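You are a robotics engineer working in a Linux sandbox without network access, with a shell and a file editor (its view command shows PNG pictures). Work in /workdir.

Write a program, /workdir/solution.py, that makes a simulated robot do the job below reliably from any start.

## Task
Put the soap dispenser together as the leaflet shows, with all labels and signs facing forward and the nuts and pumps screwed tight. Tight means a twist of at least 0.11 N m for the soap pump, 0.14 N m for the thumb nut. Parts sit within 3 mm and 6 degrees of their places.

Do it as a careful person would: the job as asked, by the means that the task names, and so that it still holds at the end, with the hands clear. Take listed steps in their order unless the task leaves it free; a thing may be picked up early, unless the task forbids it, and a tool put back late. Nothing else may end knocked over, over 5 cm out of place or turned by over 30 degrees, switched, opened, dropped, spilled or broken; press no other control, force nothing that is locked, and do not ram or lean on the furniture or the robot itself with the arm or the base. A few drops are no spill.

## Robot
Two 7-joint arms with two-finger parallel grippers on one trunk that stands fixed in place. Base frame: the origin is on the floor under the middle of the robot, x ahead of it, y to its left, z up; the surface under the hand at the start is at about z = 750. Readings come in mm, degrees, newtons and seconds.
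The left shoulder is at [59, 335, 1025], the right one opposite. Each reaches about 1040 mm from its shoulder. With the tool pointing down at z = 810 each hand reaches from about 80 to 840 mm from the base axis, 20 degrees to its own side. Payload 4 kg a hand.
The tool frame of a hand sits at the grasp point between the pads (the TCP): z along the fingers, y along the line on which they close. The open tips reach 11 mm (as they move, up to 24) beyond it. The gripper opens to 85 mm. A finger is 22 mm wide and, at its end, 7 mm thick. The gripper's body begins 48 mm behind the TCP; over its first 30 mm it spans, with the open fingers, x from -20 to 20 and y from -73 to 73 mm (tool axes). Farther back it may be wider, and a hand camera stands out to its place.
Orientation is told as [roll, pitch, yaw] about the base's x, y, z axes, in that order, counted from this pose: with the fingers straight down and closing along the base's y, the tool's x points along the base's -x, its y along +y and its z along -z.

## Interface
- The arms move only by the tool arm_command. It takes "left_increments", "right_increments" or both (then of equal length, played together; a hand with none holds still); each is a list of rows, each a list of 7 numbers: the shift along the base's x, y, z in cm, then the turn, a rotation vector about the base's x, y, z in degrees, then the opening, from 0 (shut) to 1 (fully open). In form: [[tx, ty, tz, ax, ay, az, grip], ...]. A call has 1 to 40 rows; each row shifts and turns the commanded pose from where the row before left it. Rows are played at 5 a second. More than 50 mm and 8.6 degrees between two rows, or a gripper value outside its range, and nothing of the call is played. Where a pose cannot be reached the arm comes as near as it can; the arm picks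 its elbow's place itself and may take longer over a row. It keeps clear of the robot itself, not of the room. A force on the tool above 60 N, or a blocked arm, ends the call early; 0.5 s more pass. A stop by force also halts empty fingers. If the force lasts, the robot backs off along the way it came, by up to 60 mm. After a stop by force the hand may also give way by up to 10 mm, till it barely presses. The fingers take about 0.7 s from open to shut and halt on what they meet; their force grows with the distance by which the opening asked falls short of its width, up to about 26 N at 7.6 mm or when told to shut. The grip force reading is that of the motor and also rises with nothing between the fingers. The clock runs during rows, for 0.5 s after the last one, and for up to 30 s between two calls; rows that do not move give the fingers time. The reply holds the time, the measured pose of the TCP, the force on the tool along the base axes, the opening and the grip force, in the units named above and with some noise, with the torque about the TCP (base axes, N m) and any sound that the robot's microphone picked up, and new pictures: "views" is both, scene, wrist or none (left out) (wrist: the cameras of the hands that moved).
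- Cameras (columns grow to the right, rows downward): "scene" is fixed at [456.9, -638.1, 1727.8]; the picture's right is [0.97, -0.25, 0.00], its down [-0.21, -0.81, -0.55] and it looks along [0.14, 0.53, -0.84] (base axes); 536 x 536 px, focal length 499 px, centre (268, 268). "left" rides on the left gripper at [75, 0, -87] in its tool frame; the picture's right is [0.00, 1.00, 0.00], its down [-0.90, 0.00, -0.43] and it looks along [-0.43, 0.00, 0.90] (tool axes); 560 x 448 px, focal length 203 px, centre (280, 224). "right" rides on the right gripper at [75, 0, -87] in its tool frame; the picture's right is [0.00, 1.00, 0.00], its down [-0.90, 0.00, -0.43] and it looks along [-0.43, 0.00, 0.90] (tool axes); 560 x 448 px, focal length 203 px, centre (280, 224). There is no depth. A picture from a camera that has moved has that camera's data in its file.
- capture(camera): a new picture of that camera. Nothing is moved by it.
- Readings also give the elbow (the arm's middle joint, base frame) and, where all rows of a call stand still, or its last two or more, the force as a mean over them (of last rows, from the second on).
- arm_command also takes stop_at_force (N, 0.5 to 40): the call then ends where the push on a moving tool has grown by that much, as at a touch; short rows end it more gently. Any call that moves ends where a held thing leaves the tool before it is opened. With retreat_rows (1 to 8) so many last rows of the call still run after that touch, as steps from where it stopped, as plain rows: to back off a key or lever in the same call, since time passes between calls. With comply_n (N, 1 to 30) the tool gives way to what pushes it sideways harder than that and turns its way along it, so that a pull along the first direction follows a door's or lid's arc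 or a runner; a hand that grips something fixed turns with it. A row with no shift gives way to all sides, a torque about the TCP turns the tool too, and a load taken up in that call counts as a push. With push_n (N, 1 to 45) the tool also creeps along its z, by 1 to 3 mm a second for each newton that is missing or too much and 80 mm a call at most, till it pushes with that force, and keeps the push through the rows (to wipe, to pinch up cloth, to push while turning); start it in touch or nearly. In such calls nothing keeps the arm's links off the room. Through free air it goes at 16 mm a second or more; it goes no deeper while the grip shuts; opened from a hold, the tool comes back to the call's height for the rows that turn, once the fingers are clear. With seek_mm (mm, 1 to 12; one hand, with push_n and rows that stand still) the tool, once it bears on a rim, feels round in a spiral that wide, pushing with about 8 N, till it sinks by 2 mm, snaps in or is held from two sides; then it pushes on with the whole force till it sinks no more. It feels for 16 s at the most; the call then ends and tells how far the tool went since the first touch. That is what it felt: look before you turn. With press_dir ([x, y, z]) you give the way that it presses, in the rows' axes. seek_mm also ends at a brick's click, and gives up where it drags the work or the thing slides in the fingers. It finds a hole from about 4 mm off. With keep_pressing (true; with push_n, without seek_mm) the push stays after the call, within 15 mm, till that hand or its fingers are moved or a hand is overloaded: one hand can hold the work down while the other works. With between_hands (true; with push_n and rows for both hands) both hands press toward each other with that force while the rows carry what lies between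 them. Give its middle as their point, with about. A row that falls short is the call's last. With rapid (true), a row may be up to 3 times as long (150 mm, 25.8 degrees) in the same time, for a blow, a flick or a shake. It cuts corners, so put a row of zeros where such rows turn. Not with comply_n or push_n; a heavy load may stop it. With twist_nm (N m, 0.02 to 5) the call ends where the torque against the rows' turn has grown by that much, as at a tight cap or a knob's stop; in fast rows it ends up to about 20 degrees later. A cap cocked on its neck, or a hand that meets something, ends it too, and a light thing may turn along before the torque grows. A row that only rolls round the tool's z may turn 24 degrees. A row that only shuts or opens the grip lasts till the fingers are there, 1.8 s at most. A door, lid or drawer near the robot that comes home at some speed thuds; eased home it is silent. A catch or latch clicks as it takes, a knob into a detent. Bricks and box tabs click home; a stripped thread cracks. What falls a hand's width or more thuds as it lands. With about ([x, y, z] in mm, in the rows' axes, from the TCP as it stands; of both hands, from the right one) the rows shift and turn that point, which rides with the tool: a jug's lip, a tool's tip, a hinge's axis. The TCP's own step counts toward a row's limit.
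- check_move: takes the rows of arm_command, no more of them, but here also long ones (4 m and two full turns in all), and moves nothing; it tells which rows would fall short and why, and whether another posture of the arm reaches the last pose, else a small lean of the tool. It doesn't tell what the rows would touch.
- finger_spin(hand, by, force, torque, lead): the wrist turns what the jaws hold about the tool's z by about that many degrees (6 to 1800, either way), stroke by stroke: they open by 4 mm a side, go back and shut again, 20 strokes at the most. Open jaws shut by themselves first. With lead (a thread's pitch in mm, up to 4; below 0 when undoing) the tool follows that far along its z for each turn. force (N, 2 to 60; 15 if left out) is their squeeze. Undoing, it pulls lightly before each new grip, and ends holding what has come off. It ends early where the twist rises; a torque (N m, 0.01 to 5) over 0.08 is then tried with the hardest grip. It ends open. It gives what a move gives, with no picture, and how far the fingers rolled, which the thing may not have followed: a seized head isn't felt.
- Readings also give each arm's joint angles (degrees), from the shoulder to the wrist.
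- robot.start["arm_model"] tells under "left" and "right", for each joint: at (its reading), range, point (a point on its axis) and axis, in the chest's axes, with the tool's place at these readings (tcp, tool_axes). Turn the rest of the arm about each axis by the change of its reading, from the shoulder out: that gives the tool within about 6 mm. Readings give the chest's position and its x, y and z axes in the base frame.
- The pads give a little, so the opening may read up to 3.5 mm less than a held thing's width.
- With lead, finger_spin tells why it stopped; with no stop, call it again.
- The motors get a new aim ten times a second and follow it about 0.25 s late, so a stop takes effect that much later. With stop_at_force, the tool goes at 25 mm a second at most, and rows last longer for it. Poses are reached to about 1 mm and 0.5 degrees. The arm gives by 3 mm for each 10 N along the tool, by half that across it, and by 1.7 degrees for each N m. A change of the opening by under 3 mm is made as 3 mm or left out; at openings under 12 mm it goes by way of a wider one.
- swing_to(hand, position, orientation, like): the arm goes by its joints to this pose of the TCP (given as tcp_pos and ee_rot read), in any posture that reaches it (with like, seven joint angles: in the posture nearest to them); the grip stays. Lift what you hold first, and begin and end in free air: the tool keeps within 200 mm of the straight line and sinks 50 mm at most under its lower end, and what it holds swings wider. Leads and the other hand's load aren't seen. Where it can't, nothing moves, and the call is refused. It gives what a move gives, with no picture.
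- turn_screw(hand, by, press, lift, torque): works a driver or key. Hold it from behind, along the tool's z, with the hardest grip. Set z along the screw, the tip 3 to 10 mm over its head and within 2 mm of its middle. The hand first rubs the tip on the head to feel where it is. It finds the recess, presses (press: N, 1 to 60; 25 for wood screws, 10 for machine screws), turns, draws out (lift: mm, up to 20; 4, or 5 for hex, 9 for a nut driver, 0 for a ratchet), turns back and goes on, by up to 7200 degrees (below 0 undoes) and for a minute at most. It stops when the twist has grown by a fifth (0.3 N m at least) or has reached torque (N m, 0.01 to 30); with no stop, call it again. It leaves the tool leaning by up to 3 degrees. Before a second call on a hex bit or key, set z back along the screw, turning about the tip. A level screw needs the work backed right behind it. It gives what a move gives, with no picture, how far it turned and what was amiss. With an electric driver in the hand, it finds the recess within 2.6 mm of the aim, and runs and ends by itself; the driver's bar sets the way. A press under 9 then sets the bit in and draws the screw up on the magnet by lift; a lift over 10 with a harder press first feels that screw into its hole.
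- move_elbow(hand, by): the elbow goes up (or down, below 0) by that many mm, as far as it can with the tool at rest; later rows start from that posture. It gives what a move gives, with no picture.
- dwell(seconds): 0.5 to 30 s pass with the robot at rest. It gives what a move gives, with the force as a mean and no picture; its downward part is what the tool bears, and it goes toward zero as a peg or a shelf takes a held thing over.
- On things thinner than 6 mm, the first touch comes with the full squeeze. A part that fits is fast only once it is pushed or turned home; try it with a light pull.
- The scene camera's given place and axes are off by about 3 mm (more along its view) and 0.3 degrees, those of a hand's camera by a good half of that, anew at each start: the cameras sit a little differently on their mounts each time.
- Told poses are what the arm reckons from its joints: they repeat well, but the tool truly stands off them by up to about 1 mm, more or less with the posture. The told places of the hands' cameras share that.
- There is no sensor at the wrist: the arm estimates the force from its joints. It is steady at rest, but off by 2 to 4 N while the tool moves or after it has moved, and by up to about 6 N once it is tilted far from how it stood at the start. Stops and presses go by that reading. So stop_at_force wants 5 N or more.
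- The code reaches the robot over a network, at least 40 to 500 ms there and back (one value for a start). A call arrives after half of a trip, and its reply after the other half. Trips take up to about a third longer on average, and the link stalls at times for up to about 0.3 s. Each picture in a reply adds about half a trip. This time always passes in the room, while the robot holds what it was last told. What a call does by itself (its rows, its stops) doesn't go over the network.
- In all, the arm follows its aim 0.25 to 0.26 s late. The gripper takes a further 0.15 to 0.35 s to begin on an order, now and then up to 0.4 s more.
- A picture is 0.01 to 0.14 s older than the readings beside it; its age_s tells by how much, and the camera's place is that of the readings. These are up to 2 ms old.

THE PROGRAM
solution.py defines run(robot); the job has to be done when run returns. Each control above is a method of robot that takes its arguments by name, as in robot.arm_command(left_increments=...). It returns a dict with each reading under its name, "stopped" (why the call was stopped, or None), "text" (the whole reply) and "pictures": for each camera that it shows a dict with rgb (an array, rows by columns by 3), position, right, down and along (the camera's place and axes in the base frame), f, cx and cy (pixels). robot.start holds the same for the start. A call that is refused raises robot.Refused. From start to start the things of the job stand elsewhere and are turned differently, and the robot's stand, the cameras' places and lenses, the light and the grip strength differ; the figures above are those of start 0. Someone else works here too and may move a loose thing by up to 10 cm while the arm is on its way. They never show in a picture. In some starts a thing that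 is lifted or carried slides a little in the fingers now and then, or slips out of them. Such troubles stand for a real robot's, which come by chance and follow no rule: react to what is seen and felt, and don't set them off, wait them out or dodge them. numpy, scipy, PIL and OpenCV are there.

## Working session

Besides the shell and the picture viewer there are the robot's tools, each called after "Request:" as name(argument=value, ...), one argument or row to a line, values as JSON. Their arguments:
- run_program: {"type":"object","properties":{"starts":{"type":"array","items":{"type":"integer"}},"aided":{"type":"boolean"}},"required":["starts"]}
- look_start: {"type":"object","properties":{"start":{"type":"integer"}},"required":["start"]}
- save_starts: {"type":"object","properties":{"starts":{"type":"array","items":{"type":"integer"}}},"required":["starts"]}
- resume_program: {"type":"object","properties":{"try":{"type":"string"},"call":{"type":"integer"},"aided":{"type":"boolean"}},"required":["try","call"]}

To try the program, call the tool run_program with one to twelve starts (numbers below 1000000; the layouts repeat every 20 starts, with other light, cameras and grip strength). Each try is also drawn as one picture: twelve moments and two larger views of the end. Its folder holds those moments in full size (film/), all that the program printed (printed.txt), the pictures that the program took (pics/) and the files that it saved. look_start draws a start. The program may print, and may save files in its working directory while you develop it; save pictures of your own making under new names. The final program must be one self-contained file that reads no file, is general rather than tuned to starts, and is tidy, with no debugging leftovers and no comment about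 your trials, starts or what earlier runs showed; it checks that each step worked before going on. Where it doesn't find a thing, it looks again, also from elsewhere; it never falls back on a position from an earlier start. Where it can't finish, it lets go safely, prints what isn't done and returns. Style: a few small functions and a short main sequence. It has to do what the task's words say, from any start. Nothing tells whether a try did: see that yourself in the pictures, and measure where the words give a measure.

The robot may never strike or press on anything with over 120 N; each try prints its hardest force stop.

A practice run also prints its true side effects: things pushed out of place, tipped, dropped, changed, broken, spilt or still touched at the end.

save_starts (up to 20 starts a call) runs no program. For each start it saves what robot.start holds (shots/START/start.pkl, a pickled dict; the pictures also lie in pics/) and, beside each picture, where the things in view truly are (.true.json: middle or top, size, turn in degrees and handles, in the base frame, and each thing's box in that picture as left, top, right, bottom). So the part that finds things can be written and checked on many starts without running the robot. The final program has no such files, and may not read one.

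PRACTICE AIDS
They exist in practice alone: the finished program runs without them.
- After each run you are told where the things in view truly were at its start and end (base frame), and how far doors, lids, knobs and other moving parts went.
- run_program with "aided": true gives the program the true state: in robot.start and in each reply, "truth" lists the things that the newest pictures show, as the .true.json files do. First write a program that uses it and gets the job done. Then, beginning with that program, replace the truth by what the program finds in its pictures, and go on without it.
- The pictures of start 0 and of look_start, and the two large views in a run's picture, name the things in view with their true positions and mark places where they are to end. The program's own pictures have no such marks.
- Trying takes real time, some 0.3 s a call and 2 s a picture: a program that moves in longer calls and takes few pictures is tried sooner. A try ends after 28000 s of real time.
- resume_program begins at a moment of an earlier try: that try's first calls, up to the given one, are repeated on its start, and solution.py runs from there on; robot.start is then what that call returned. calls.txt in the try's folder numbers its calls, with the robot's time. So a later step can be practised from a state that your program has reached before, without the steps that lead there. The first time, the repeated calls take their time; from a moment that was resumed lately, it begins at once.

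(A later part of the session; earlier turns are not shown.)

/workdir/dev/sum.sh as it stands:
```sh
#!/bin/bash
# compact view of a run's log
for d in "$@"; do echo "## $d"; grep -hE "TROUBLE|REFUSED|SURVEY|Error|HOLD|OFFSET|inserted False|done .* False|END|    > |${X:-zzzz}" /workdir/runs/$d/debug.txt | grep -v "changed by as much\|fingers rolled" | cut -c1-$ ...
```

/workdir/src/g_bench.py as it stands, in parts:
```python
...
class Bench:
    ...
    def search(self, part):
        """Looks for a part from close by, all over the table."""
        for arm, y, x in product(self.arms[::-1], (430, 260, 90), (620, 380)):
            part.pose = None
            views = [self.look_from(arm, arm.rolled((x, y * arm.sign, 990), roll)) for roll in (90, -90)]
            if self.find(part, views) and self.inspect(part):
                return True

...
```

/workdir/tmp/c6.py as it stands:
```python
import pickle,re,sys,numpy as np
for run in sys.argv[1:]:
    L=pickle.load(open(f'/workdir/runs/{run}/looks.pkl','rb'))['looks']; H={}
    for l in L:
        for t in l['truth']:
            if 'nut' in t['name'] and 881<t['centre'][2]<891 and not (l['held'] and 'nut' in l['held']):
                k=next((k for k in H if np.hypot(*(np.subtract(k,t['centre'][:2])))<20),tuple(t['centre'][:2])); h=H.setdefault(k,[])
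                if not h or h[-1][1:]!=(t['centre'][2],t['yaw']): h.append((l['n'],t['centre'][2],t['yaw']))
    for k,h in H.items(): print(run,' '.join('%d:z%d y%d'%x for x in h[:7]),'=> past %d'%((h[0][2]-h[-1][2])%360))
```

Request:
run_program(
  starts=[92,93,94,95,96,97,98,99,100,101,102,110],
  aided=true,
)

```text
start 92: the program ran to its end; ended at 2819 s after 1041 calls; force stops 0; side effects: none; picture: runs/053_start92/film.png
truly, at the start (base frame, mm): dispenser stand middle [360.0, -35.0, 817.0], turned 91.0 degrees; shampoo refill middle [461.0, 76.0, 778.0], turned -179.0 degrees; shampoo sign middle [330.0, 270.0, 772.0], turned -90.0 degrees; conditioner refill middle [445.0, 348.0, 825.0], turned -95.0 degrees; conditioner sign middle [330.0, 198.0, 772.0], turned -90.0 degrees; body wash refill middle [465.0, 270.0, 825.0], turned -87.0 degrees; body wash sign middle [330.0, 342.0, 772.0], turned -90.0 degrees; lock plate middle [526.0, -33.0, 774.0], turned -87.0 degrees; soap pump middle [427.0, -329.0, 842.0], turned -96.0 degrees; soap pump middle [419.0, -398.0, 842.0], turned -96.0 degrees; soap pump middle [412.0, -468.0, 842.0], turned -96.0 degrees; thumb nut middle [285.0, -289.0, 761.0], turned -94.0 degrees; thumb nut middle [485.0, -240.0, 757.0], turned -132.0 degrees; refill board middle [405.0, 270.0, 758.0], turned -90.0 degrees; plate rest middle [526.0, -33.0, 760.0], turned -87.0 degrees; dispenser leaflet middle [695.0, -65.0, 883.0], turned -86.0 degrees
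truly, at the end (base frame, mm): dispenser stand middle [360.0, -35.0, 817.0], turned 91.0 degrees; shampoo refill middle [346.0, -106.0, 829.0], turned 89.0 degrees; shampoo sign middle [397.0, -105.0, 776.0], turned 91.0 degrees; conditioner refill middle [345.0, -36.0, 829.0], turned 89.0 degrees; conditioner sign middle [396.0, -35.0, 776.0], turned 91.0 degrees; body wash refill middle [344.0, 34.0, 829.0], turned 89.0 degrees; body wash sign middle [395.0, 35.0, 776.0], turned 91.0 degrees; lock plate middle [344.0, -35.0, 872.0], turned -89.0 degrees; soap pump middle [354.0, -105.0, 855.0], turned 92.0 degrees; soap pump middle [352.0, 35.0, 855.0], turned 91.0 degrees; soap pump middle [353.0, -35.0, 855.0], turned 91.0 degrees; thumb nut middle [346.0, -161.0, 883.0], turned -166.0 degrees; pump board middle [388.0, -395.0, 809.0], turned -96.0 degrees; refill board middle [405.0, 270.0, 758.0], turned -90.0 degrees
shampoo refill: the fingers did not close on it
shampoo refill: the fingers did not close on it
left thumb nut: the fingers met something
body wash sign: it slipped out of the fingers
The dispenser is complete.

start 93: the program ran to its end; ended at 1964 s after 755 calls; force stops 0; side effects: none; picture: runs/053_start93/film.png
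truly, at the start (base frame, mm): dispenser stand middle [558.0, -24.0, 817.0], turned -88.0 degrees; shampoo refill middle [542.0, 256.0, 825.0], turned -1.0 degrees; shampoo sign middle [480.0, 320.0, 772.0], turned -90.0 degrees; conditioner refill middle [595.0, 398.0, 825.0], turned -95.0 degrees; conditioner sign middle [480.0, 248.0, 772.0], turned -90.0 degrees; body wash refill middle [615.0, 320.0, 825.0], turned -87.0 degrees; body wash sign middle [480.0, 392.0, 772.0], turned -90.0 degrees; lock plate middle [702.0, -46.0, 774.0], turned -81.0 degrees; soap pump middle [609.0, -268.0, 842.0], turned -99.0 degrees; soap pump middle [598.0, -337.0, 842.0], turned -99.0 degrees; soap pump middle [586.0, -406.0, 842.0], turned -99.0 degrees; thumb nut middle [664.0, -348.0, 765.0], turned 45.0 degrees; thumb nut middle [489.0, -216.0, 765.0], turned 167.0 degrees; pump board middle [566.0, -332.0, 809.0], turned -99.0 degrees; refill board middle [555.0, 320.0, 758.0], turned -90.0 degrees; plate rest middle [702.0, -46.0, 760.0], turned -81.0 degrees
truly, at the end (base frame, mm): dispenser stand middle [559.0, -24.0, 817.0], turned -88.0 degrees; shampoo refill middle [572.0, 46.0, 829.0], turned -90.0 degrees; shampoo sign middle [521.0, 45.0, 776.0], turned -88.0 degrees; conditioner refill middle [574.0, -24.0, 829.0], turned -90.0 degrees; conditioner sign middle [523.0, -24.0, 776.0], turned -88.0 degrees; body wash refill middle [575.0, -94.0, 829.0], turned -90.0 degrees; body wash sign middle [524.0, -95.0, 776.0], turned -89.0 degrees; lock plate middle [574.0, -23.0, 872.0], turned -89.0 degrees; soap pump middle [566.0, -24.0, 855.0], turned -88.0 degrees; soap pump middle [567.0, -94.0, 855.0], turned -88.0 degrees; thumb nut middle [577.0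, -149.0, 883.0], turned 169.0 degrees; pump board middle [566.0, -332.0, 809.0], turned -99.0 degrees; refill board middle [555.0, 320.0, 758.0], turned -90.0 degrees
The dispenser is complete.

start 94: the program ran to its end; ended at 2164 s after 882 calls; force stops 0; side effects: none; picture: runs/053_start94/film.png
truly, at the start (base frame, mm): dispenser stand middle [494.0, -58.0, 817.0], turned -51.0 degrees; shampoo refill middle [545.0, 210.0, 825.0], turned -81.0 degrees; shampoo sign middle [480.0, 220.0, 772.0], turned -90.0 degrees; conditioner refill middle [595.0, 298.0, 825.0], turned -95.0 degrees; conditioner sign middle [480.0, 148.0, 772.0], turned -90.0 degrees; body wash refill middle [615.0, 220.0, 825.0], turned -87.0 degrees; body wash sign middle [480.0, 292.0, 772.0], turned -90.0 degrees; lock plate middle [682.0, -92.0, 774.0], turned -90.0 degrees; soap pump middle [608.0, -326.0, 842.0], turned -90.0 degrees; soap pump middle [607.0, -396.0, 842.0], turned -90.0 degrees; soap pump middle [607.0, -466.0, 842.0], turned -90.0 degrees; thumb nut middle [485.0, -525.0, 757.0], turned -119.0 degrees; thumb nut middle [509.0, -309.0, 765.0], turned -163.0 degrees; pump board middle [575.0, -396.0, 809.0], turned -90.0 degrees; refill board middle [555.0, 220.0, 758.0], turned -90.0 degrees; plate rest middle [682.0, -92.0, 760.0], turned -90.0 degrees
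truly, at the end (base frame, mm): dispenser stand middle [495.0, -57.0, 817.0], turned -51.0 degrees; shampoo refill middle [462.0, 7.0, 829.0], turned -52.0 degrees; shampoo sign middle [422.0, -25.0, 776.0], turned -51.0 degrees; conditioner refill middle [506.0, -48.0, 829.0], turned -53.0 degrees; conditioner sign middle [466.0, -80.0, 776.0], turned -51.0 degrees; body wash refill middle [550.0, -103.0, 829.0], turned -53.0 degrees; body wash sign middle [511.0, -134.0, 776.0], turned -51.0 degrees; lock plate middle [507.0, -48.0, 872.0], turned 129.0 degrees; soap pump middle [456.0, 1.0, 855.0], turned -50.0 degrees; soap pump middle [500.0, -53.0, 855.0], turned -49.0 degrees; soap pump middle [544.0, -107.0, 855.0], turned -51.0 degrees; thumb nut middle [585.0, -145.0, 883.0], turned 2.0 degrees; thumb nut middle [428.0, 49.0, 883.0], turned -136.0 degrees; pump board middle [575.0, -396.0, 809.0], turned -90.0 degrees
The dispenser is complete.

start 95: the program ran to its end; ended at 2230 s after 761 calls; force stops 0; side effects: none; picture: runs/053_start95/film.png
truly, at the start (base frame, mm): dispenser stand middle [386.0, -96.0, 817.0], turned 105.0 degrees; shampoo refill middle [484.0, 126.0, 825.0], turned -84.0 degrees; shampoo sign middle [379.0, 205.0, 772.0], turned -90.0 degrees; conditioner refill middle [494.0, 282.0, 825.0], turned -95.0 degrees; conditioner sign middle [379.0, 133.0, 772.0], turned -90.0 degrees; body wash refill middle [514.0, 204.0, 825.0], turned -87.0 degrees; body wash sign middle [379.0, 277.0, 772.0], turned -90.0 degrees; lock plate middle [557.0, -78.0, 774.0], turned -88.0 degrees; soap pump middle [522.0, -324.0, 842.0], turned -91.0 degrees; soap pump middle [521.0, -394.0, 842.0], turned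 -91.0 degrees; soap pump middle [520.0, -464.0, 842.0], turned -91.0 degrees; thumb nut middle [410.0, -485.0, 765.0], turned 139.0 degrees; thumb nut middle [490.0, -523.0, 757.0], turned 172.0 degrees; pump board middle [489.0, -394.0, 809.0], turned -91.0 degrees; refill board middle [454.0, 204.0, 758.0], turned -90.0 degrees; plate rest middle [557.0, -78.0, 760.0], turned -88.0 degrees
truly, at the end (base frame, mm): dispenser stand middle [386.0, -95.0, 817.0], turned 105.0 degrees; shampoo refill middle [389.0, -166.0, 829.0], turned 104.0 degrees; shampoo sign middle [439.0, -153.0, 776.0], turned 105.0 degrees; conditioner refill middle [371.0, -99.0, 829.0], turned 104.0 degrees; conditioner sign middle [421.0, -85.0, 776.0], turned 105.0 degrees; body wash refill middle [353.0, -31.0, 829.0], turned 104.0 degrees; body wash sign middle [403.0, -18.0, 776.0], turned 105.0 degrees; lock plate middle [372.0, -98.0, 872.0], turned -75.0 degrees; soap pump middle [397.0, -164.0, 855.0], turned 106.0 degrees; soap pump middle [379.0, -97.0, 855.0], turned 105.0 degrees; soap pump middle [361.0, -29.0, 855.0], turned 106.0 degrees; thumb nut middle [404.0, -219.0, 883.0], turned -90.0 degrees; thumb nut middle [339.0, 22.0, 883.0], turned 43.0 degrees; pump board middle [489.0, -394.0, 809.0], turned -91.0 degrees
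left thumb nut: the left thumb nut is not where it was
The dispenser is complete.

start 96: the program ran to its end; ended at 2616 s after 960 calls; force stops 0; side effects: none; picture: runs/053_start96/film.png
truly, at the start (base frame, mm): dispenser stand middle [529.0, -120.0, 817.0], turned -78.0 degrees; shampoo refill middle [646.0, 125.0, 825.0], turned 18.0 degrees; shampoo sign middle [480.0, 220.0, 772.0], turned -90.0 degrees; conditioner refill middle [595.0, 298.0, 825.0], turned -95.0 degrees; conditioner sign middle [480.0, 148.0, 772.0], turned -90.0 degrees; body wash refill middle [615.0, 220.0, 825.0], turned -87.0 degrees; body wash sign middle [480.0, 292.0, 772.0], turned -90.0 degrees; lock plate middle [664.0, -110.0, 774.0], turned -93.0 degrees; soap pump middle [600.0, -361.0, 842.0], turned -99.0 degrees; soap pump middle [590.0, -430.0, 842.0], turned -99.0 degrees; soap pump middle [579.0, -499.0, 842.0], turned -99.0 degrees; thumb nut middle [636.0, -488.0, 765.0], turned -92.0 degrees; thumb nut middle [489.0, -419.0, 765.0], turned -175.0 degrees; refill board middle [555.0, 220.0, 758.0], turned -90.0 degrees; pump board middle [558.0, -425.0, 809.0], turned -99.0 degrees; plate rest middle [664.0, -110.0, 760.0], turned -93.0 degrees
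truly, at the end (base frame, mm): dispenser stand middle [529.0, -120.0, 817.0], turned -78.0 degrees; shampoo refill middle [529.0, -48.0, 829.0], turned -79.0 degrees; shampoo sign middle [480.0, -58.0, 776.0], turned -78.0 degrees; conditioner refill middle [544.0, -116.0, 829.0], turned -79.0 degrees; conditioner sign middle [495.0, -127.0, 776.0], turned -78.0 degrees; body wash refill middle [559.0, -185.0, 829.0], turned -79.0 degrees; body wash sign middle [509.0, -196.0, 776.0], turned -78.0 degrees; lock plate middle [544.0, -116.0, 872.0], turned -78.0 degrees; soap pump middle [522.0, -50.0, 855.0], turned -76.0 degrees; soap pump middle [551.0, -186.0, 855.0], turned -78.0 degrees; soap pump middle [536.0, -118.0, 855.0], turned -78.0 degrees; thumb nut middle [570.0, -239.0, 883.0], turned -1.0 degrees; thumb nut middle [518.0, 6.0, 883.0], turned 174.0 degrees; pump board middle [558.0, -425.0, 809.0], turned -99.0 degrees
The dispenser is complete.

start 97: the program ran to its end; ended at 2217 s after 813 calls; force stops 0; side effects: none; picture: runs/053_start97/film.png
truly, at the start (base frame, mm): dispenser stand middle [333.0, -16.0, 817.0], turned -61.0 degrees; shampoo refill middle [470.0, 237.0, 825.0], turned -84.0 degrees; shampoo sign middle [330.0, 320.0, 772.0], turned -90.0 degrees; conditioner refill middle [445.0, 398.0, 825.0], turned -95.0 degrees; conditioner sign middle [330.0, 248.0, 772.0], turned -90.0 degrees; body wash refill middle [465.0, 320.0, 825.0], turned -87.0 degrees; body wash sign middle [330.0, 392.0, 772.0], turned -90.0 degrees; lock plate middle [501.0, -7.0, 774.0], turned -90.0 degrees; soap pump middle [430.0, -252.0, 842.0], turned -101.0 degrees; soap pump middle [417.0, -321.0, 842.0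], turned -101.0 degrees; soap pump middle [403.0, -389.0, 842.0], turned -101.0 degrees; thumb nut middle [310.0, -236.0, 765.0], turned 171.0 degrees; thumb nut middle [514.0, -421.0, 757.0], turned 123.0 degrees; refill board middle [405.0, 320.0, 758.0], turned -90.0 degrees; plate rest middle [501.0, -7.0, 760.0], turned -90.0 degrees; pump board middle [385.0, -315.0, 809.0], turned -101.0 degrees
truly, at the end (base frame, mm): dispenser stand middle [334.0, -16.0, 817.0], turned -60.0 degrees; shampoo refill middle [312.0, 52.0, 829.0], turned -61.0 degrees; shampoo sign middle [268.0, 27.0, 776.0], turned -60.0 degrees; conditioner refill middle [347.0, -8.0, 829.0], turned -61.0 degrees; conditioner sign middle [304.0, -34.0, 776.0], turned -60.0 degrees; body wash refill middle [382.0, -69.0, 829.0], turned -61.0 degrees; body wash sign middle [338.0, -94.0, 776.0], turned -60.0 degrees; lock plate middle [347.0, -8.0, 872.0], turned -60.0 degrees; soap pump middle [305.0, 48.0, 855.0], turned -61.0 degrees; soap pump middle [341.0, -12.0, 855.0], turned -60.0 degrees; soap pump middle [376.0, -73.0, 855.0], turned -59.0 degrees; thumb nut middle [410.0, -117.0, 883.0], turned -175.0 degrees; thumb nut middle [285.0, 100.0, 883.0], turned 178.0 degrees; pump board middle [385.0, -315.0, 809.0], turned -101.0 degrees; refill board middle [405.0, 320.0, 758.0], turned -90.0 degrees; hand brush middle [740.0, -730.0, 819.0], turned 160.0 degrees
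The dispenser is complete.

start 98: the program ran to its end; ended at 2102 s after 831 calls; force stops 0; side effects: none; picture: runs/053_start98/film.png
truly, at the start (base frame, mm): dispenser stand middle [441.0, 35.0, 817.0], turned -118.0 degrees; shampoo refill middle [490.0, 289.0, 825.0], turned 110.0 degrees; shampoo sign middle [430.0, 370.0, 772.0], turned -90.0 degrees; conditioner refill middle [545.0, 448.0, 825.0], turned -95.0 degrees; conditioner sign middle [430.0, 298.0, 772.0], turned -90.0 degrees; body wash refill middle [565.0, 370.0, 825.0], turned -87.0 degrees; body wash sign middle [430.0, 442.0, 772.0], turned -90.0 degrees; lock plate middle [612.0, 62.0, 774.0], turned -90.0 degrees; soap pump middle [537.0, -223.0, 842.0], turned -102.0 degrees; soap pump middle [522.0, -292.0, 842.0], turned -102.0 degrees; soap pump middle [508.0, -360.0, 842.0], turned -102.0 degrees; thumb nut middle [593.0, -278.0, 765.0], turned -2.0 degrees; thumb nut middle [406.0, -365.0, 765.0], turned 53.0 degrees; pump board middle [491.0, -285.0, 809.0], turned -102.0 degrees; refill board middle [505.0, 370.0, 758.0], turned -90.0 degrees
truly, at the end (base frame, mm): dispenser stand middle [440.0, 36.0, 817.0], turned -118.0 degrees; shampoo refill middle [486.0, 90.0, 829.0], turned -119.0 degrees; shampoo sign middle [441.0, 114.0, 776.0], turned -118.0 degrees; conditioner refill middle [453.0, 29.0, 829.0], turned -119.0 degrees; conditioner sign middle [408.0, 52.0, 776.0], turned -118.0 degrees; body wash refill middle [420.0, -33.0, 829.0], turned -119.0 degrees; body wash sign middle [374.0, -9.0, 776.0], turned -118.0 degrees; lock plate middle [454.0, 29.0, 872.0], turned -118.0 degrees; soap pump middle [413.0, -29.0, 855.0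], turned -118.0 degrees; soap pump middle [446.0, 32.0, 855.0], turned -118.0 degrees; soap pump middle [479.0, 94.0, 855.0], turned -118.0 degrees; thumb nut middle [394.0, -82.0, 883.0], turned 91.0 degrees; thumb nut middle [512.0, 139.0, 883.0], turned 59.0 degrees; refill board middle [505.0, 370.0, 758.0], turned -90.0 degrees; pump board middle [491.0, -285.0, 809.0], turned -102.0 degrees
The dispenser is complete.

start 99: the program ran to its end; ended at 2403 s after 804 calls; force stops 0; side effects: none; picture: runs/053_start99/film.png
truly, at the start (base frame, mm): dispenser stand middle [469.0, -6.0, 817.0], turned -88.0 degrees; shampoo refill middle [604.0, 243.0, 825.0], turned 53.0 degrees; shampoo sign middle [430.0, 320.0, 772.0], turned -90.0 degrees; conditioner refill middle [545.0, 398.0, 825.0], turned -95.0 degrees; conditioner sign middle [430.0, 248.0, 772.0], turned -90.0 degrees; body wash refill middle [565.0, 320.0, 825.0], turned -87.0 degrees; body wash sign middle [430.0, 392.0, 772.0], turned -90.0 degrees; lock plate middle [597.0, -8.0, 774.0], turned -82.0 degrees; soap pump middle [536.0, -281.0, 842.0], turned -103.0 degrees; soap pump middle [520.0, -349.0, 842.0], turned -103.0 degrees; soap pump middle [504.0, -418.0, 842.0], turned -103.0 degrees; thumb nut middle [588.0, -299.0, 765.0], turned -101.0 degrees; thumb nut middle [480.0, -269.0, 765.0], turned 17.0 degrees; pump board middle [489.0, -342.0, 809.0], turned -103.0 degrees; refill board middle [505.0, 320.0, 758.0], turned -90.0 degrees; plate rest middle [597.0, -8.0, 760.0], turned -82.0 degrees
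truly, at the end (base frame, mm): dispenser stand middle [469.0, -5.0, 817.0], turned -88.0 degrees; shampoo refill middle [482.0, 65.0, 829.0], turned -89.0 degrees; shampoo sign middle [431.0, 64.0, 776.0], turned -88.0 degrees; conditioner refill middle [484.0, -5.0, 829.0], turned -89.0 degrees; conditioner sign middle [434.0, -6.0, 776.0], turned -88.0 degrees; body wash refill middle [487.0, -75.0, 829.0], turned -89.0 degrees; body wash sign middle [436.0, -77.0, 776.0], turned -88.0 degrees; lock plate middle [485.0, -5.0, 872.0], turned -88.0 degrees; soap pump middle [474.0, 65.0, 855.0], turned -88.0 degrees; soap pump middle [476.0, -5.0, 855.0], turned -88.0 degrees; soap pump middle [479.0, -75.0, 855.0], turned -87.0 degrees; thumb nut middle [489.0, -130.0, 883.0], turned 22.0 degrees; thumb nut middle [480.0, 120.0, 883.0], turned 97.0 degrees; pump board middle [489.0, -342.0, 809.0], turned -103.0 degrees; refill board middle [505.0, 320.0, 758.0], turned -90.0 degrees
The dispenser is complete.

start 100: the program ran to its end; ended at 2331 s after 904 calls; force stops 0; side effects: none; picture: runs/053_start100/film.png
truly, at the start (base frame, mm): dispenser stand middle [540.0, -50.0, 817.0], turned -131.0 degrees; shampoo refill middle [605.0, 151.0, 825.0], turned -177.0 degrees; shampoo sign middle [530.0, 220.0, 772.0], turned -90.0 degrees; conditioner refill middle [645.0, 298.0, 825.0], turned -95.0 degrees; conditioner sign middle [530.0, 148.0, 772.0], turned -90.0 degrees; body wash refill middle [665.0, 220.0, 825.0], turned -87.0 degrees; body wash sign middle [530.0, 292.0, 772.0], turned -90.0 degrees; lock plate middle [720.0, -95.0, 774.0], turned -90.0 degrees; soap pump middle [640.0, -319.0, 842.0], turned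 -90.0 degrees; soap pump middle [640.0, -389.0, 842.0], turned -90.0 degrees; soap pump middle [639.0, -459.0, 842.0], turned -90.0 degrees; thumb nut middle [700.0, -515.0, 761.0], turned 26.0 degrees; thumb nut middle [575.0, -324.0, 765.0], turned 157.0 degrees; refill board middle [605.0, 220.0, 758.0], turned -90.0 degrees; pump board middle [608.0, -389.0, 809.0], turned -90.0 degrees
truly, at the end (base frame, mm): dispenser stand middle [540.0, -50.0, 817.0], turned -131.0 degrees; shampoo refill middle [597.0, -8.0, 829.0], turned -133.0 degrees; shampoo sign middle [559.0, 26.0, 776.0], turned -131.0 degrees; conditioner refill middle [551.0, -60.0, 829.0], turned -132.0 degrees; conditioner sign middle [513.0, -27.0, 776.0], turned -131.0 degrees; body wash refill middle [505.0, -113.0, 829.0], turned -133.0 degrees; body wash sign middle [467.0, -80.0, 776.0], turned -131.0 degrees; lock plate middle [550.0, -60.0, 872.0], turned -131.0 degrees; soap pump middle [499.0, -108.0, 855.0], turned -132.0 degrees; soap pump middle [545.0, -55.0, 855.0], turned -134.0 degrees; thumb nut middle [469.0, -154.0, 883.0], turned 151.0 degrees; thumb nut middle [633.0, 34.0, 883.0], turned 151.0 degrees; pump board middle [608.0, -389.0, 809.0], turned -90.0 degrees
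The dispenser is complete.

start 101: the program ran to its end; ended at 2422 s after 900 calls; force stops 0; side effects: none; picture: runs/053_start101/film.png
truly, at the start (base frame, mm): dispenser stand middle [470.0, -117.0, 817.0], turned 92.0 degrees; shampoo refill middle [533.0, 130.0, 825.0], turned -83.0 degrees; shampoo sign middle [427.0, 207.0, 772.0], turned -89.0 degrees; conditioner refill middle [541.0, 287.0, 825.0], turned -94.0 degrees; conditioner sign middle [428.0, 135.0, 772.0], turned -89.0 degrees; body wash refill middle [562.0, 209.0, 825.0], turned -86.0 degrees; body wash sign middle [426.0, 279.0, 772.0], turned -89.0 degrees; lock plate middle [600.0, -83.0, 774.0], turned -83.0 degrees; soap pump middle [543.0, -345.0, 842.0], turned -99.0 degrees; soap pump middle [533.0, -414.0, 842.0], turned -99.0 degrees; soap pump middle [522.0, -483.0, 842.0], turned -99.0 degrees; thumb nut middle [582.0, -524.0, 765.0], turned 60.0 degrees; thumb nut middle [417.0, -482.0, 765.0], turned 130.0 degrees; refill board middle [502.0, 208.0, 758.0], turned -89.0 degrees; pump board middle [501.0, -409.0, 809.0], turned -99.0 degrees; plate rest middle [600.0, -83.0, 760.0], turned -83.0 degrees
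truly, at the end (base frame, mm): dispenser stand middle [470.0, -116.0, 817.0], turned 92.0 degrees; shampoo refill middle [457.0, -186.0, 829.0], turned 91.0 degrees; shampoo sign middle [508.0, -184.0, 776.0], turned 92.0 degrees; conditioner refill middle [455.0, -116.0, 829.0], turned 91.0 degrees; conditioner sign middle [506.0, -115.0, 776.0], turned 91.0 degrees; body wash refill middle [453.0, -47.0, 829.0], turned 91.0 degrees; body wash sign middle [503.0, -45.0, 776.0], turned 92.0 degrees; lock plate middle [454.0, -116.0, 872.0], turned -88.0 degrees; soap pump middle [461.0, -46.0, 855.0], turned 92.0 degrees; soap pump middle [465.0, -186.0, 855.0], turned 93.0 degrees; soap pump middle [463.0, -116.0, 855.0], turned 92.0 degrees; thumb nut middle [451.0, 9.0, 883.0], turned -128.0 degrees; thumb nut middle [458.0, -241.0, 883.0], turned 104.0 degrees; pump board middle [501.0, -409.0, 809.0], turned -99.0 degrees
left thumb nut: the left thumb nut is not where it was
right thumb nut: the right thumb nut has been moved
right thumb nut: the right thumb nut has been moved
right thumb nut: the right thumb nut has been moved
The dispenser is complete.

start 102: the program ran to its end; ended at 3567 s after 915 calls; force stops 0; side effects: soap bottle1 on the floor; picture: runs/053_start102/film.png
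truly, at the start (base frame, mm): dispenser stand middle [407.0, -11.0, 817.0], turned -103.0 degrees; shampoo refill middle [484.0, 214.0, 825.0], turned 97.0 degrees; shampoo sign middle [380.0, 320.0, 772.0], turned -90.0 degrees; conditioner refill middle [495.0, 398.0, 825.0], turned -95.0 degrees; conditioner sign middle [380.0, 248.0, 772.0], turned -90.0 degrees; body wash refill middle [633.0, 275.0, 774.0], turned -18.0 degrees; body wash sign middle [380.0, 392.0, 772.0], turned -90.0 degrees; lock plate middle [549.0, -5.0, 774.0], turned -96.0 degrees; soap pump middle [508.0, -251.0, 842.0], turned -92.0 degrees; soap pump middle [506.0, -321.0, 842.0], turned -92.0 degrees; soap pump middle [504.0, -391.0, 842.0], turned -92.0 degrees; thumb nut middle [305.0, -388.0, 757.0], turned -42.0 degrees; thumb nut middle [565.0, -267.0, 765.0], turned -156.0 degrees; refill board middle [455.0, 320.0, 758.0], turned -90.0 degrees; pump board middle [474.0, -320.0, 809.0], turned -92.0 degrees; plate rest middle [549.0, -5.0, 760.0], turned -96.0 degrees
truly, at the end (base frame, mm): dispenser stand middle [407.0, -11.0, 817.0], turned -103.0 degrees; shampoo refill middle [437.0, 54.0, 829.0], turned -102.0 degrees; shampoo sign middle [380.0, 320.0, 772.0], turned -90.0 degrees; conditioner sign middle [380.0, 248.0, 772.0], turned -90.0 degrees; body wash refill middle [406.0, -83.0, 829.0], turned -102.0 degrees; body wash sign middle [380.0, 392.0, 772.0], turned -90.0 degrees; lock plate middle [549.0, -5.0, 774.0], turned -96.0 degrees; soap pump middle [508.0, -251.0, 842.0], turned -92.0 degrees; soap pump middle [506.0, -321.0, 842.0], turned -92.0 degrees; soap pump middle [504.0, -391.0, 842.0], turned -92.0 degrees; thumb nut middle [305.0,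 -388.0, 757.0], turned -42.0 degrees; thumb nut middle [565.0, -267.0, 765.0], turned -156.0 degrees; pump board middle [474.0, -320.0, 809.0], turned -92.0 degrees; refill board middle [455.0, 320.0, 758.0], turned -90.0 degrees
conditioner refill: it does not go in
conditioner refill: it slipped out of the fingers
conditioner refill: it is nowhere to be seen
body wash refill: the refill board has been moved
conditioner refill: it is nowhere to be seen
conditioner refill: it is nowhere to be seen
conditioner refill: it is nowhere to be seen
conditioner refill: it is nowhere to be seen
conditioner refill: it is nowhere to be seen
conditioner refill: it is nowhere to be seen
conditioner refill: it is nowhere to be seen
conditioner refill: it is nowhere to be seen
conditioner refill: it is nowhere to be seen
Not done: conditioner refill, lock plate, left thumb nut, right thumb nut, shampoo pump, conditioner pump, body wash pump, shampoo sign, conditioner sign, body wash sign

start 110: the program ran to its end; ended at 2139 s after 854 calls; force stops 0; side effects: none; picture: runs/053_start110/film.png
truly, at the start (base frame, mm): dispenser stand middle [388.0, -97.0, 817.0], turned -89.0 degrees; shampoo refill middle [447.0, 132.0, 825.0], turned -164.0 degrees; shampoo sign middle [380.0, 220.0, 772.0], turned -90.0 degrees; conditioner refill middle [495.0, 298.0, 825.0], turned -95.0 degrees; conditioner sign middle [380.0, 148.0, 772.0], turned -90.0 degrees; body wash refill middle [515.0, 220.0, 825.0], turned -87.0 degrees; body wash sign middle [380.0, 292.0, 772.0], turned -90.0 degrees; lock plate middle [539.0, -58.0, 774.0], turned -91.0 degrees; soap pump middle [487.0, -335.0, 842.0], turned -90.0 degrees; soap pump middle [487.0, -405.0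, 842.0], turned -90.0 degrees; soap pump middle [487.0, -475.0, 842.0], turned -90.0 degrees; thumb nut middle [510.0, -285.0, 762.0], turned 179.0 degrees; thumb nut middle [357.0, -281.0, 761.0], turned -173.0 degrees; refill board middle [455.0, 220.0, 758.0], turned -90.0 degrees; pump board middle [455.0, -405.0, 809.0], turned -90.0 degrees; plate rest middle [539.0, -58.0, 760.0], turned -91.0 degrees
truly, at the end (base frame, mm): dispenser stand middle [388.0, -97.0, 817.0], turned -89.0 degrees; shampoo refill middle [402.0, -26.0, 829.0], turned -90.0 degrees; shampoo sign middle [351.0, -27.0, 776.0], turned -89.0 degrees; conditioner refill middle [403.0, -96.0, 829.0], turned -90.0 degrees; conditioner sign middle [352.0, -97.0, 776.0], turned -89.0 degrees; body wash refill middle [405.0, -166.0, 829.0], turned -90.0 degrees; body wash sign middle [353.0, -167.0, 776.0], turned -89.0 degrees; lock plate middle [404.0, -95.0, 872.0], turned -89.0 degrees; soap pump middle [397.0, -167.0, 855.0], turned -88.0 degrees; soap pump middle [394.0, -27.0, 855.0], turned -88.0 degrees; soap pump middle [395.0, -97.0, 855.0], turned -88.0 degrees; thumb nut middle [406.0, -221.0, 883.0], turned 164.0 degrees; thumb nut middle [401.0, 29.0, 883.0], turned -85.0 degrees; pump board middle [455.0, -405.0, 809.0], turned -90.0 degrees
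The dispenser is complete.
```

```bash
cd /workdir; awk '/===== conditioner refill/{f=1} f' runs/053_start102/debug.txt | grep -v "unwind\|   ->\|IN_PLACE" | head -75 | cut -c1-250
```

```text
[69 253s] ===== conditioner refill
[73 267s]  look l 476.0,455.0,974.9 lean -0,0 yaw -73 roll 75/98
[75 275s]  look l 470.1,343.1,975.0 lean -0,0 yaw 67 roll -112/-106
[75 275s]   find refill board 2 v True q 0.73/0.73 n1 454.9,320.3,750.0 y-89.9 t0.0 ERR [-0.1  0.3  0. ] y0 T0 0.1s
[75 275s]   find conditioner refill 2 v True q 0.72/0.72 n1 494.9,398.3,758.0 y84.8 t0.0 ERR [-0.1  0.3  0.5] y180 T0 0.2s
[75 275s]   orient conditioner refill False  m 0 -3 0 -3 494.9,398.3,758.0 y84.8 t0.0 ERR [-0.1  0.3  0.5] y180 T0
[77 280s]  look l 552.9,395.2,975.3 lean 0,0 yaw 177 roll -16/-3
[77 280s]   find refill board 3 v True q 0.71/0.71 n1 454.8,320.4,750.0 y-89.9 t0.0 ERR [-0.2  0.4  0. ] y0 T0 0.1s
[77 280s]   find conditioner refill 3 v True q 0.70/0.70 n1 494.9,398.4,758.0 y84.7 t0.0 ERR [-0.1  0.4  0.5] y180 T0 0.2s
[77 280s]   orient conditioner refill False  m -3 -3 0 -3 494.9,398.4,758.0 y-95.3 t0.0 ERR [-0.1  0.4  0.5] y-0 T0
[80 289s]  look l 530.7,349.6,894.6 lean -0,-0 yaw 127 roll -57/-47
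[80 289s]   find refill board 4 v True q 0.71/0.71 n1 454.8,320.3,750.0 y-89.9 t0.0 ERR [-0.2  0.3  0. ] y0 T0 0.1s
[80 289s]   find conditioner refill 4 v True q 0.72/0.72 n1 494.9,398.4,758.0 y-95.0 t0.0 ERR [-0.1  0.4  0.5] y-0 T0 0.2s
[80 289s]   orient conditioner refill False  m 0 -5 -4 -3 494.9,398.4,758.0 y-95.0 t0.0 ERR [-0.1  0.4  0.5] y-0 T0
[84 300s]  look l 535.1,442.5,895.2 lean -0,0 yaw -133 roll 19/42
[84 300s]   find refill board 5 v True q 0.72/0.72 n1 454.8,320.3,750.0 y-89.9 t0.0 ERR [-0.2  0.3  0. ] y0 T0 0.1s
[84 300s]   find conditioner refill 5 v True q 0.72/0.72 n1 494.9,398.4,758.0 y-95.0 t0.0 ERR [-0.1  0.4  0.5] y-0 T0 0.3s
[84 300s]   orient conditioner refill True  m 0 -5 -4 -6 494.9,398.4,758.0 y-95.0 t0.0 ERR [-0.1  0.4  0.5] y-0 T0
[84 300s] PLAN conditioner refill left grip [   0.     0.   133.2   -0.     0.  -105. ]  to stand 0.0,16.0,12.0 y0.0 t0.0 rolls -19 24 0.6s
[88 309s]  look l 494.4,398.1,973.1 lean 0,-0 yaw 160 roll -33/-21
[88 309s]   find conditioner refill 1 v True q 0.67/0.67 n1 494.8,398.3,758.0 y-93.9 t0.0 ERR [-0.2  0.3  0.5] y1 T0 0.1s
[91 315s]  look l 494.6,397.8,930.5 lean 0,-0 yaw 161 roll -34/-19
[91 315s]   find conditioner refill 2 v True q 0.59/0.59 n1 494.8,398.0,758.0 y-94.6 t0.0 ERR [-0.2 -0.   0.5] y0 T0 0.2s
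[94 323s]  picked conditioner refill l 494.5,397.8,919.6 lean 0,-0 yaw 161 roll -34/-19 gap 23.1
[97 329s]  look l 421.1,-14.0,1083.5 lean -0,0 yaw 153 roll 17/22 HOLD change [2.6 0.6 3.3] [-0.3  1.  -2.7] held ERR [ 0.3 -0.1  0.4] y2 T0
[97 329s]   find stand 1 v True q 0.56/0.56 n1 406.3,-10.3,750.0 y-102.3 t0.0 ERR [-0.7  0.7  0.5] y1 T0 0.1s
[100 340s]  look l 421.6,-13.6,933.1 lean 1,1 yaw 150 roll 15/21 held ERR [ 1.  -0.6 -0.1] y2 T1
[100 340s]   find stand 2 v True q 0.58/0.58 n1 406.1,-10.2,750.0 y-102.4 t0.0 ERR [-0.9  0.8  0.5] y1 T0 0.2s
[100 340s]  insert goal 421.3,-13.5,898.7 aim err [ 0.1 -0.   0.4] [ 0.1  0.  -0.2]
[101 344s]    > arm_command l stopped in row 12 (left hand): the force on the tool changed by as much as was asked; the commanded  [420.9, -13.9, 916.4] F [-1.4, -1.0, 2.8] [0.19, -0.13, 0.14] gap 23.1
[101 344s]  inserted False [-0.4 -0.4 17.7] [-0.4 -0.1  0.1]
[104 348s]  look l 421.3,-13.3,1086.7 lean 1,1 yaw 150 roll 14/19 held ERR [ 0.6 -0.6  0.5] y3 T0
[104 348s]   find stand 1 v True q 0.53/0.53 n3 406.4,-10.0,750.0 y-102.3 t0.0 ERR [-0.6  1.   0.5] y1 T0 2.8s
[107 362s]  look l 421.8,-13.2,932.7 lean 1,1 yaw 150 roll 15/21 held ERR [ 0.3 -1.   0.5] y3 T1
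[107 362s]   find stand 2 v True q 0.56/0.56 n1 406.2,-10.5,750.0 y-102.4 t0.0 ERR [-0.8  0.5  0.5] y1 T0 0.2s
[107 362s]  insert goal 421.4,-13.8,898.7 aim err [0.2 0.  0.2] [ 0.2 -0.1 -0.1]
[108 366s]    > arm_command l stopped in row 12 (left hand): the force on the tool changed by as much as was asked; the commanded  [421.4, -14.1, 916.1] F [-1.2, -0.8, 2.0] [-0.02, -0.21, 0.08] gap 23.1
[108 366s]  inserted False [ 0.  -0.3 17.4] [-0.3  0.   0.1]
[111 370s]  look l 421.3,-13.4,1086.9 lean 1,1 yaw 150 roll 15/19 held ERR [ 0.6 -0.5 -0.3] y3 T1
[111 370s]   find stand 1 v True q 0.54/0.54 n3 406.4,-10.3,750.0 y-102.4 t0.0 ERR [-0.6  0.7  0.5] y1 T0 2.3s
[114 383s]  look l 422.2,-13.5,932.8 lean 1,1 yaw 150 roll 16/21 held ERR [ 0.5 -0.6  0.6] y3 T1
[114 383s]   find stand 2 v True q 0.57/0.57 n1 406.2,-10.3,750.0 y-102.4 t0.0 ERR [-0.8  0.7  0.5] y1 T0 0.1s
[114 383s]  insert goal 422.7,-13.6,898.7 aim err [0.5 0.1 0.2] [-0.   0.1 -0. ]
[115 387s]    > arm_command l stopped in row 12 (left hand): the force on the tool changed by as much as was asked; the commanded  [422.7, -14.2, 916.3] F [-1.2, -2.2, 1.9] [0.17, -0.15, 0.07] gap 23.1
[115 387s]  inserted False [ 0.  -0.6 17.6] [-0.3  0.2  0.2]
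[118 391s]  look l 421.9,-13.6,1086.2 lean 1,0 yaw 150 roll 15/19 held ERR [ 0.8 -0.7  0. ] y2 T1
[118 391s]   find stand 1 v True q 0.55/0.55 n3 406.6,-10.3,750.0 y-102.3 t0.0 ERR [-0.4  0.7  0.5] y1 T0 2.4s
[121 405s]  look l 422.2,-13.2,932.6 lean 1,1 yaw 150 roll 16/21 held ERR [ 1.5 -0.2  0.4] y2 T1
[121 405s]   find stand 2 v True q 0.57/0.57 n1 406.2,-10.3,750.0 y-102.4 t0.0 ERR [-0.8  0.7  0.5] y1 T0 0.2s
[121 405s]  insert goal 420.1,-13.6,898.7 aim err [0.3 0.2 0.1] [0.1 0.1 0.1]
[122 408s]    > arm_command l stopped in row 11 (left hand): the force on the tool changed by as much as was asked; the commanded  [420.7, -14.0, 916.4] F [-0.9, -3.2, 2.3] [0.2, -0.34, 0.03] gap 23.1
[122 408s]  inserted False [ 0.6 -0.4 17.7] [-0.3 -0.5 -0. ]
[125 413s]  look l 421.2,-13.3,1086.8 lean 1,1 yaw 150 roll 15/19 held ERR [ 1.1 -0.1  0.6] y2 T1
[125 413s]   find stand 1 v True q 0.53/0.53 n3 406.3,-9.9,750.0 y-102.4 t0.0 ERR [-0.7  1.1  0.5] y1 T0 2.4s
[128 426s]  look l 421.4,-13.5,932.4 lean 1,1 yaw 150 roll 16/21 held ERR [ 1.  -0.4  0.2] y2 T1
[128 426s]   find stand 2 v True q 0.57/0.57 n1 406.2,-10.2,750.0 y-102.4 t0.0 ERR [-0.8  0.8  0.5] y1 T0 0.2s
[128 426s]  insert goal 421.3,-12.2,898.7 aim err [-0.1 -0.2 -0.3] [ 0.2 -0.1 -0. ]
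[129 430s]    > arm_command l stopped in row 11 (left hand): the force on the tool changed by as much as was asked; the commanded  [421.4, -13.5, 916.5] F [-2.3, -1.4, 1.2] [-0.28, -0.2, 0.13] gap 23.1
[129 430s]  inserted False [ 0.1 -1.3 17.8] [-0.5 -0.2  0.2]
[132 434s]  look l 420.9,-12.0,1086.1 lean 1,1 yaw 150 roll 15/19 held ERR [ 0.4 -0.8 -0.1] y2 T1
[132 434s]   find stand 1 v True q 0.55/0.55 n1 406.2,-10.2,750.0 y-102.4 t0.0 ERR [-0.8  0.8  0.5] y1 T0 0.1s
[135 445s]  look l 421.7,-13.4,932.2 lean 1,1 yaw 150 roll 16/21 held ERR [ 1.2 -0.2  0. ] y2 T1
[135 445s]   find stand 2 v True q 0.57/0.57 n1 406.1,-10.2,750.0 y-102.4 t0.0 ERR [-0.9  0.8  0.5] y1 T0 0.2s
[135 445s]  insert goal 421.2,-14.8,898.7 aim err [ 0.3  0.  -0.2] [ 0.2 -0.  -0.2]
[136 449s]    > arm_command l stopped in row 12 (left hand): the force on the tool changed by as much as was asked; the commanded  [422.0, -14.8, 916.2] F [-0.6, 0.1, 0.2] [0.06, -0.14, 0.07] gap 23.1
[136 449s]  inserted False [ 0.8  0.  17.5] [-0.   0.  -0.1]
[136 449s] TROUBLE it does not go in @ put<advance<persist<assemble<run<run<<module>
[139 461s]    > arm_command l stopped in row 30 (left hand): the held thing left the tool; the commanded pose is now the measured  [494.5, 398.7, 956.5] F [-2.7, 0.4, 2.0] [-0.04, -0.35, 0.18] gap 0.0
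[139 461s] TROUBLE it slipped out of the fingers @ read<play<follow<lower<recover<persist
[139 461s]  let go l 494.5,398.7,956.5 lean 1,1 yaw 158 roll -32/-22 None
[140 462s]    > arm_command l  heard: thud, thud [494.4, 398.6, 956.3] F [-2.8, 0.3, 2.2] [-0.03, -0.36, 0.16] gap 11.9
[141 464s] SURVEY
[143 468s]  look l 449.8,120.1,1060.3 lean -0,-0 yaw 90 roll -57/-55
[145 473s]  look l 539.9,261.2,1061.0 lean 0,0 yaw -180 roll 6/14
[147 478s]  look l 450.6,330.2,1060.3 lean -0,-0 yaw -90 roll 85/97
```

```bash
cd /workdir && cat > tmp/i1.py <<'E'
import sys,re,glob,collections
C=collections.Counter()
for d in sorted(sum((glob.glob(f'/workdir/runs/{r}_*') for r in sys.argv[1:]),[])):
    name=None; seq=[]; held=''
    def flush():
        global seq
        if seq:
            kind=name.split()[-1]; C[kind,'n']+=1
            if seq[0][0]=='F': C[kind,'first fail']+=1; print(d.split('/')[-1],name,' | '.join(seq))
        seq=[]
    for l in open(d+'/debug.txt'):
        if m:=re.search(r' picked (.*) [lr] -?\d',l): flush(); name=m[1]
        if m:=re.search(r'held ERR (.*)',l): held=m[1]
        if m:=re.search(r'inserted (\w+) \[(.*?)\]',l): seq.append('%s %s e%s'%(m[1][0],m[2].split()[-1],re.sub(r'\s+',' ',held)) if len(seq)<1 else '%s %s'%(m[1][0],m[2].split()[-1]))
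    flush()
print(C)
E
python3 tmp/i1.py 042 043 049 050 051 052 053
```

```text
043_start49 lock plate F 20.9 e[0. 0.2 0.4] y-180 T0 | F 16.7 | F 23.5 | T 1.5
043_start54 conditioner refill F 5.5 e[-0.1 -0.1 5.2] y0 T1 | T 0.7
043_start62 conditioner refill F 15.4 e[-0.7 0.3 -1.9] y1 T0 | T -1.3
043_start64 shampoo refill F 17.7 e[0.4 1. 0.1] y2 T0 | F 17.5 | F 18.3 | F 17. | F 17.6 | T 0.4
043_start70 conditioner refill F 22.7 e[ 1.4 -1.1 4.4] y-3 T1 | F 22.8 | F 22.9 | F 22.6 | F 22.7 | T 1.4
043_start76 lock plate F 17.2 e[-0.2 0.4 -0.2] y-180 T0 | T 0.
049_start81 lock plate F 21.5 e[ 0.2 -0.3 -0.4] y180 T0 | T 0.6
049_start88 shampoo refill F 18.2 e[-0.5 -0.4 -1. ] y-4 T1 | F 18.2 | T -0.1
049_start91 lock plate F 18.1 e[0.6 0.5 0. ] y-180 T0 | T 0.2
053_start102 conditioner refill F 17.7 e[ 1. -0.6 -0.1] y2 T1 | F 17.4 | F 17.6 | F 17.7 | F 17.8 | F 17.5
053_start93 shampoo refill F 16.5 e[ 1. 0.7 -0. ] y-1 T0 | T -0.1
Counter({('sign', 'n'): 164, ('refill', 'n'): 133, ('pump', 'n'): 124, ('nut', 'n'): 104, ('plate', 'n'): 42, ('refill', 'first fail'): 7, ('plate', 'first fail'): 4})
```

```bash
cd /workdir && W=210 X="xxxx" dev/sum.sh 053_start92 053_start95 053_start101 | grep -v "it sank\|HOLD\|went since\|SURVEY"; python3 tmp/c6.py 053 2>&1 | tail -20
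```

```text
## 053_start92
[45 165s] TROUBLE the fingers did not close on it @ grasp<pick<advance<persist<assemble<run
[61 208s] TROUBLE the fingers did not close on it @ grasp<pick<advance<persist<assemble<run
[282 821s] TROUBLE the fingers met something @ grasp<pick<advance<persist<assemble<run
[987 2672s]    > arm_command r stopped in row 5 (right hand): the held thing left the tool; the commanded pose is now the measured  heard: thud [337.8, 168.3, 985.3] F [-1.1, -0.4, -0.8] [0.03, -0.13, -0.09] ga
[987 2672s] TROUBLE it slipped out of the fingers @ read<play<follow<travel<look_from<home_in<put<advance
[1041 2819s] END cpu 288
## 053_start95
[195 632s] TROUBLE the left thumb nut is not where it was @ home_in<approach<pick<advance<persist<assemble
[761 2230s] END cpu 181
## 053_start101
[197 550s] TROUBLE the left thumb nut is not where it was @ home_in<approach<pick<advance<persist<assemble
[219 618s]    > arm_command r  heard: thud [462.6, -249.0, 911.3] F [-0.8, -1.2, 0.3] [0.2, -0.2, 0.0] gap 32.4
[373 1018s] TROUBLE the right thumb nut has been moved @ home_in<approach<pick<advance<persist<assemble
[382 1070s] TROUBLE the right thumb nut has been moved @ home_in<approach<pick<advance<persist<assemble
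[394 1136s] TROUBLE the right thumb nut has been moved @ home_in<approach<pick<advance<persist<assemble
[394 1136s] ===== done right thumb nut False
[900 2422s] END cpu 353
Traceback (most recent call last):
  File "/workdir/tmp/c6.py", line 3, in <module>
    L=pickle.load(open(f'/workdir/runs/{run}/looks.pkl','rb'))['looks']; H={}
                  ~~~~^^^^^^^^^^^^^^^^^^^^^^^^^^^^^^^^^^^^^^^
FileNotFoundError: [Errno 2] No such file or directory: '/workdir/runs/053/looks.pkl'
```

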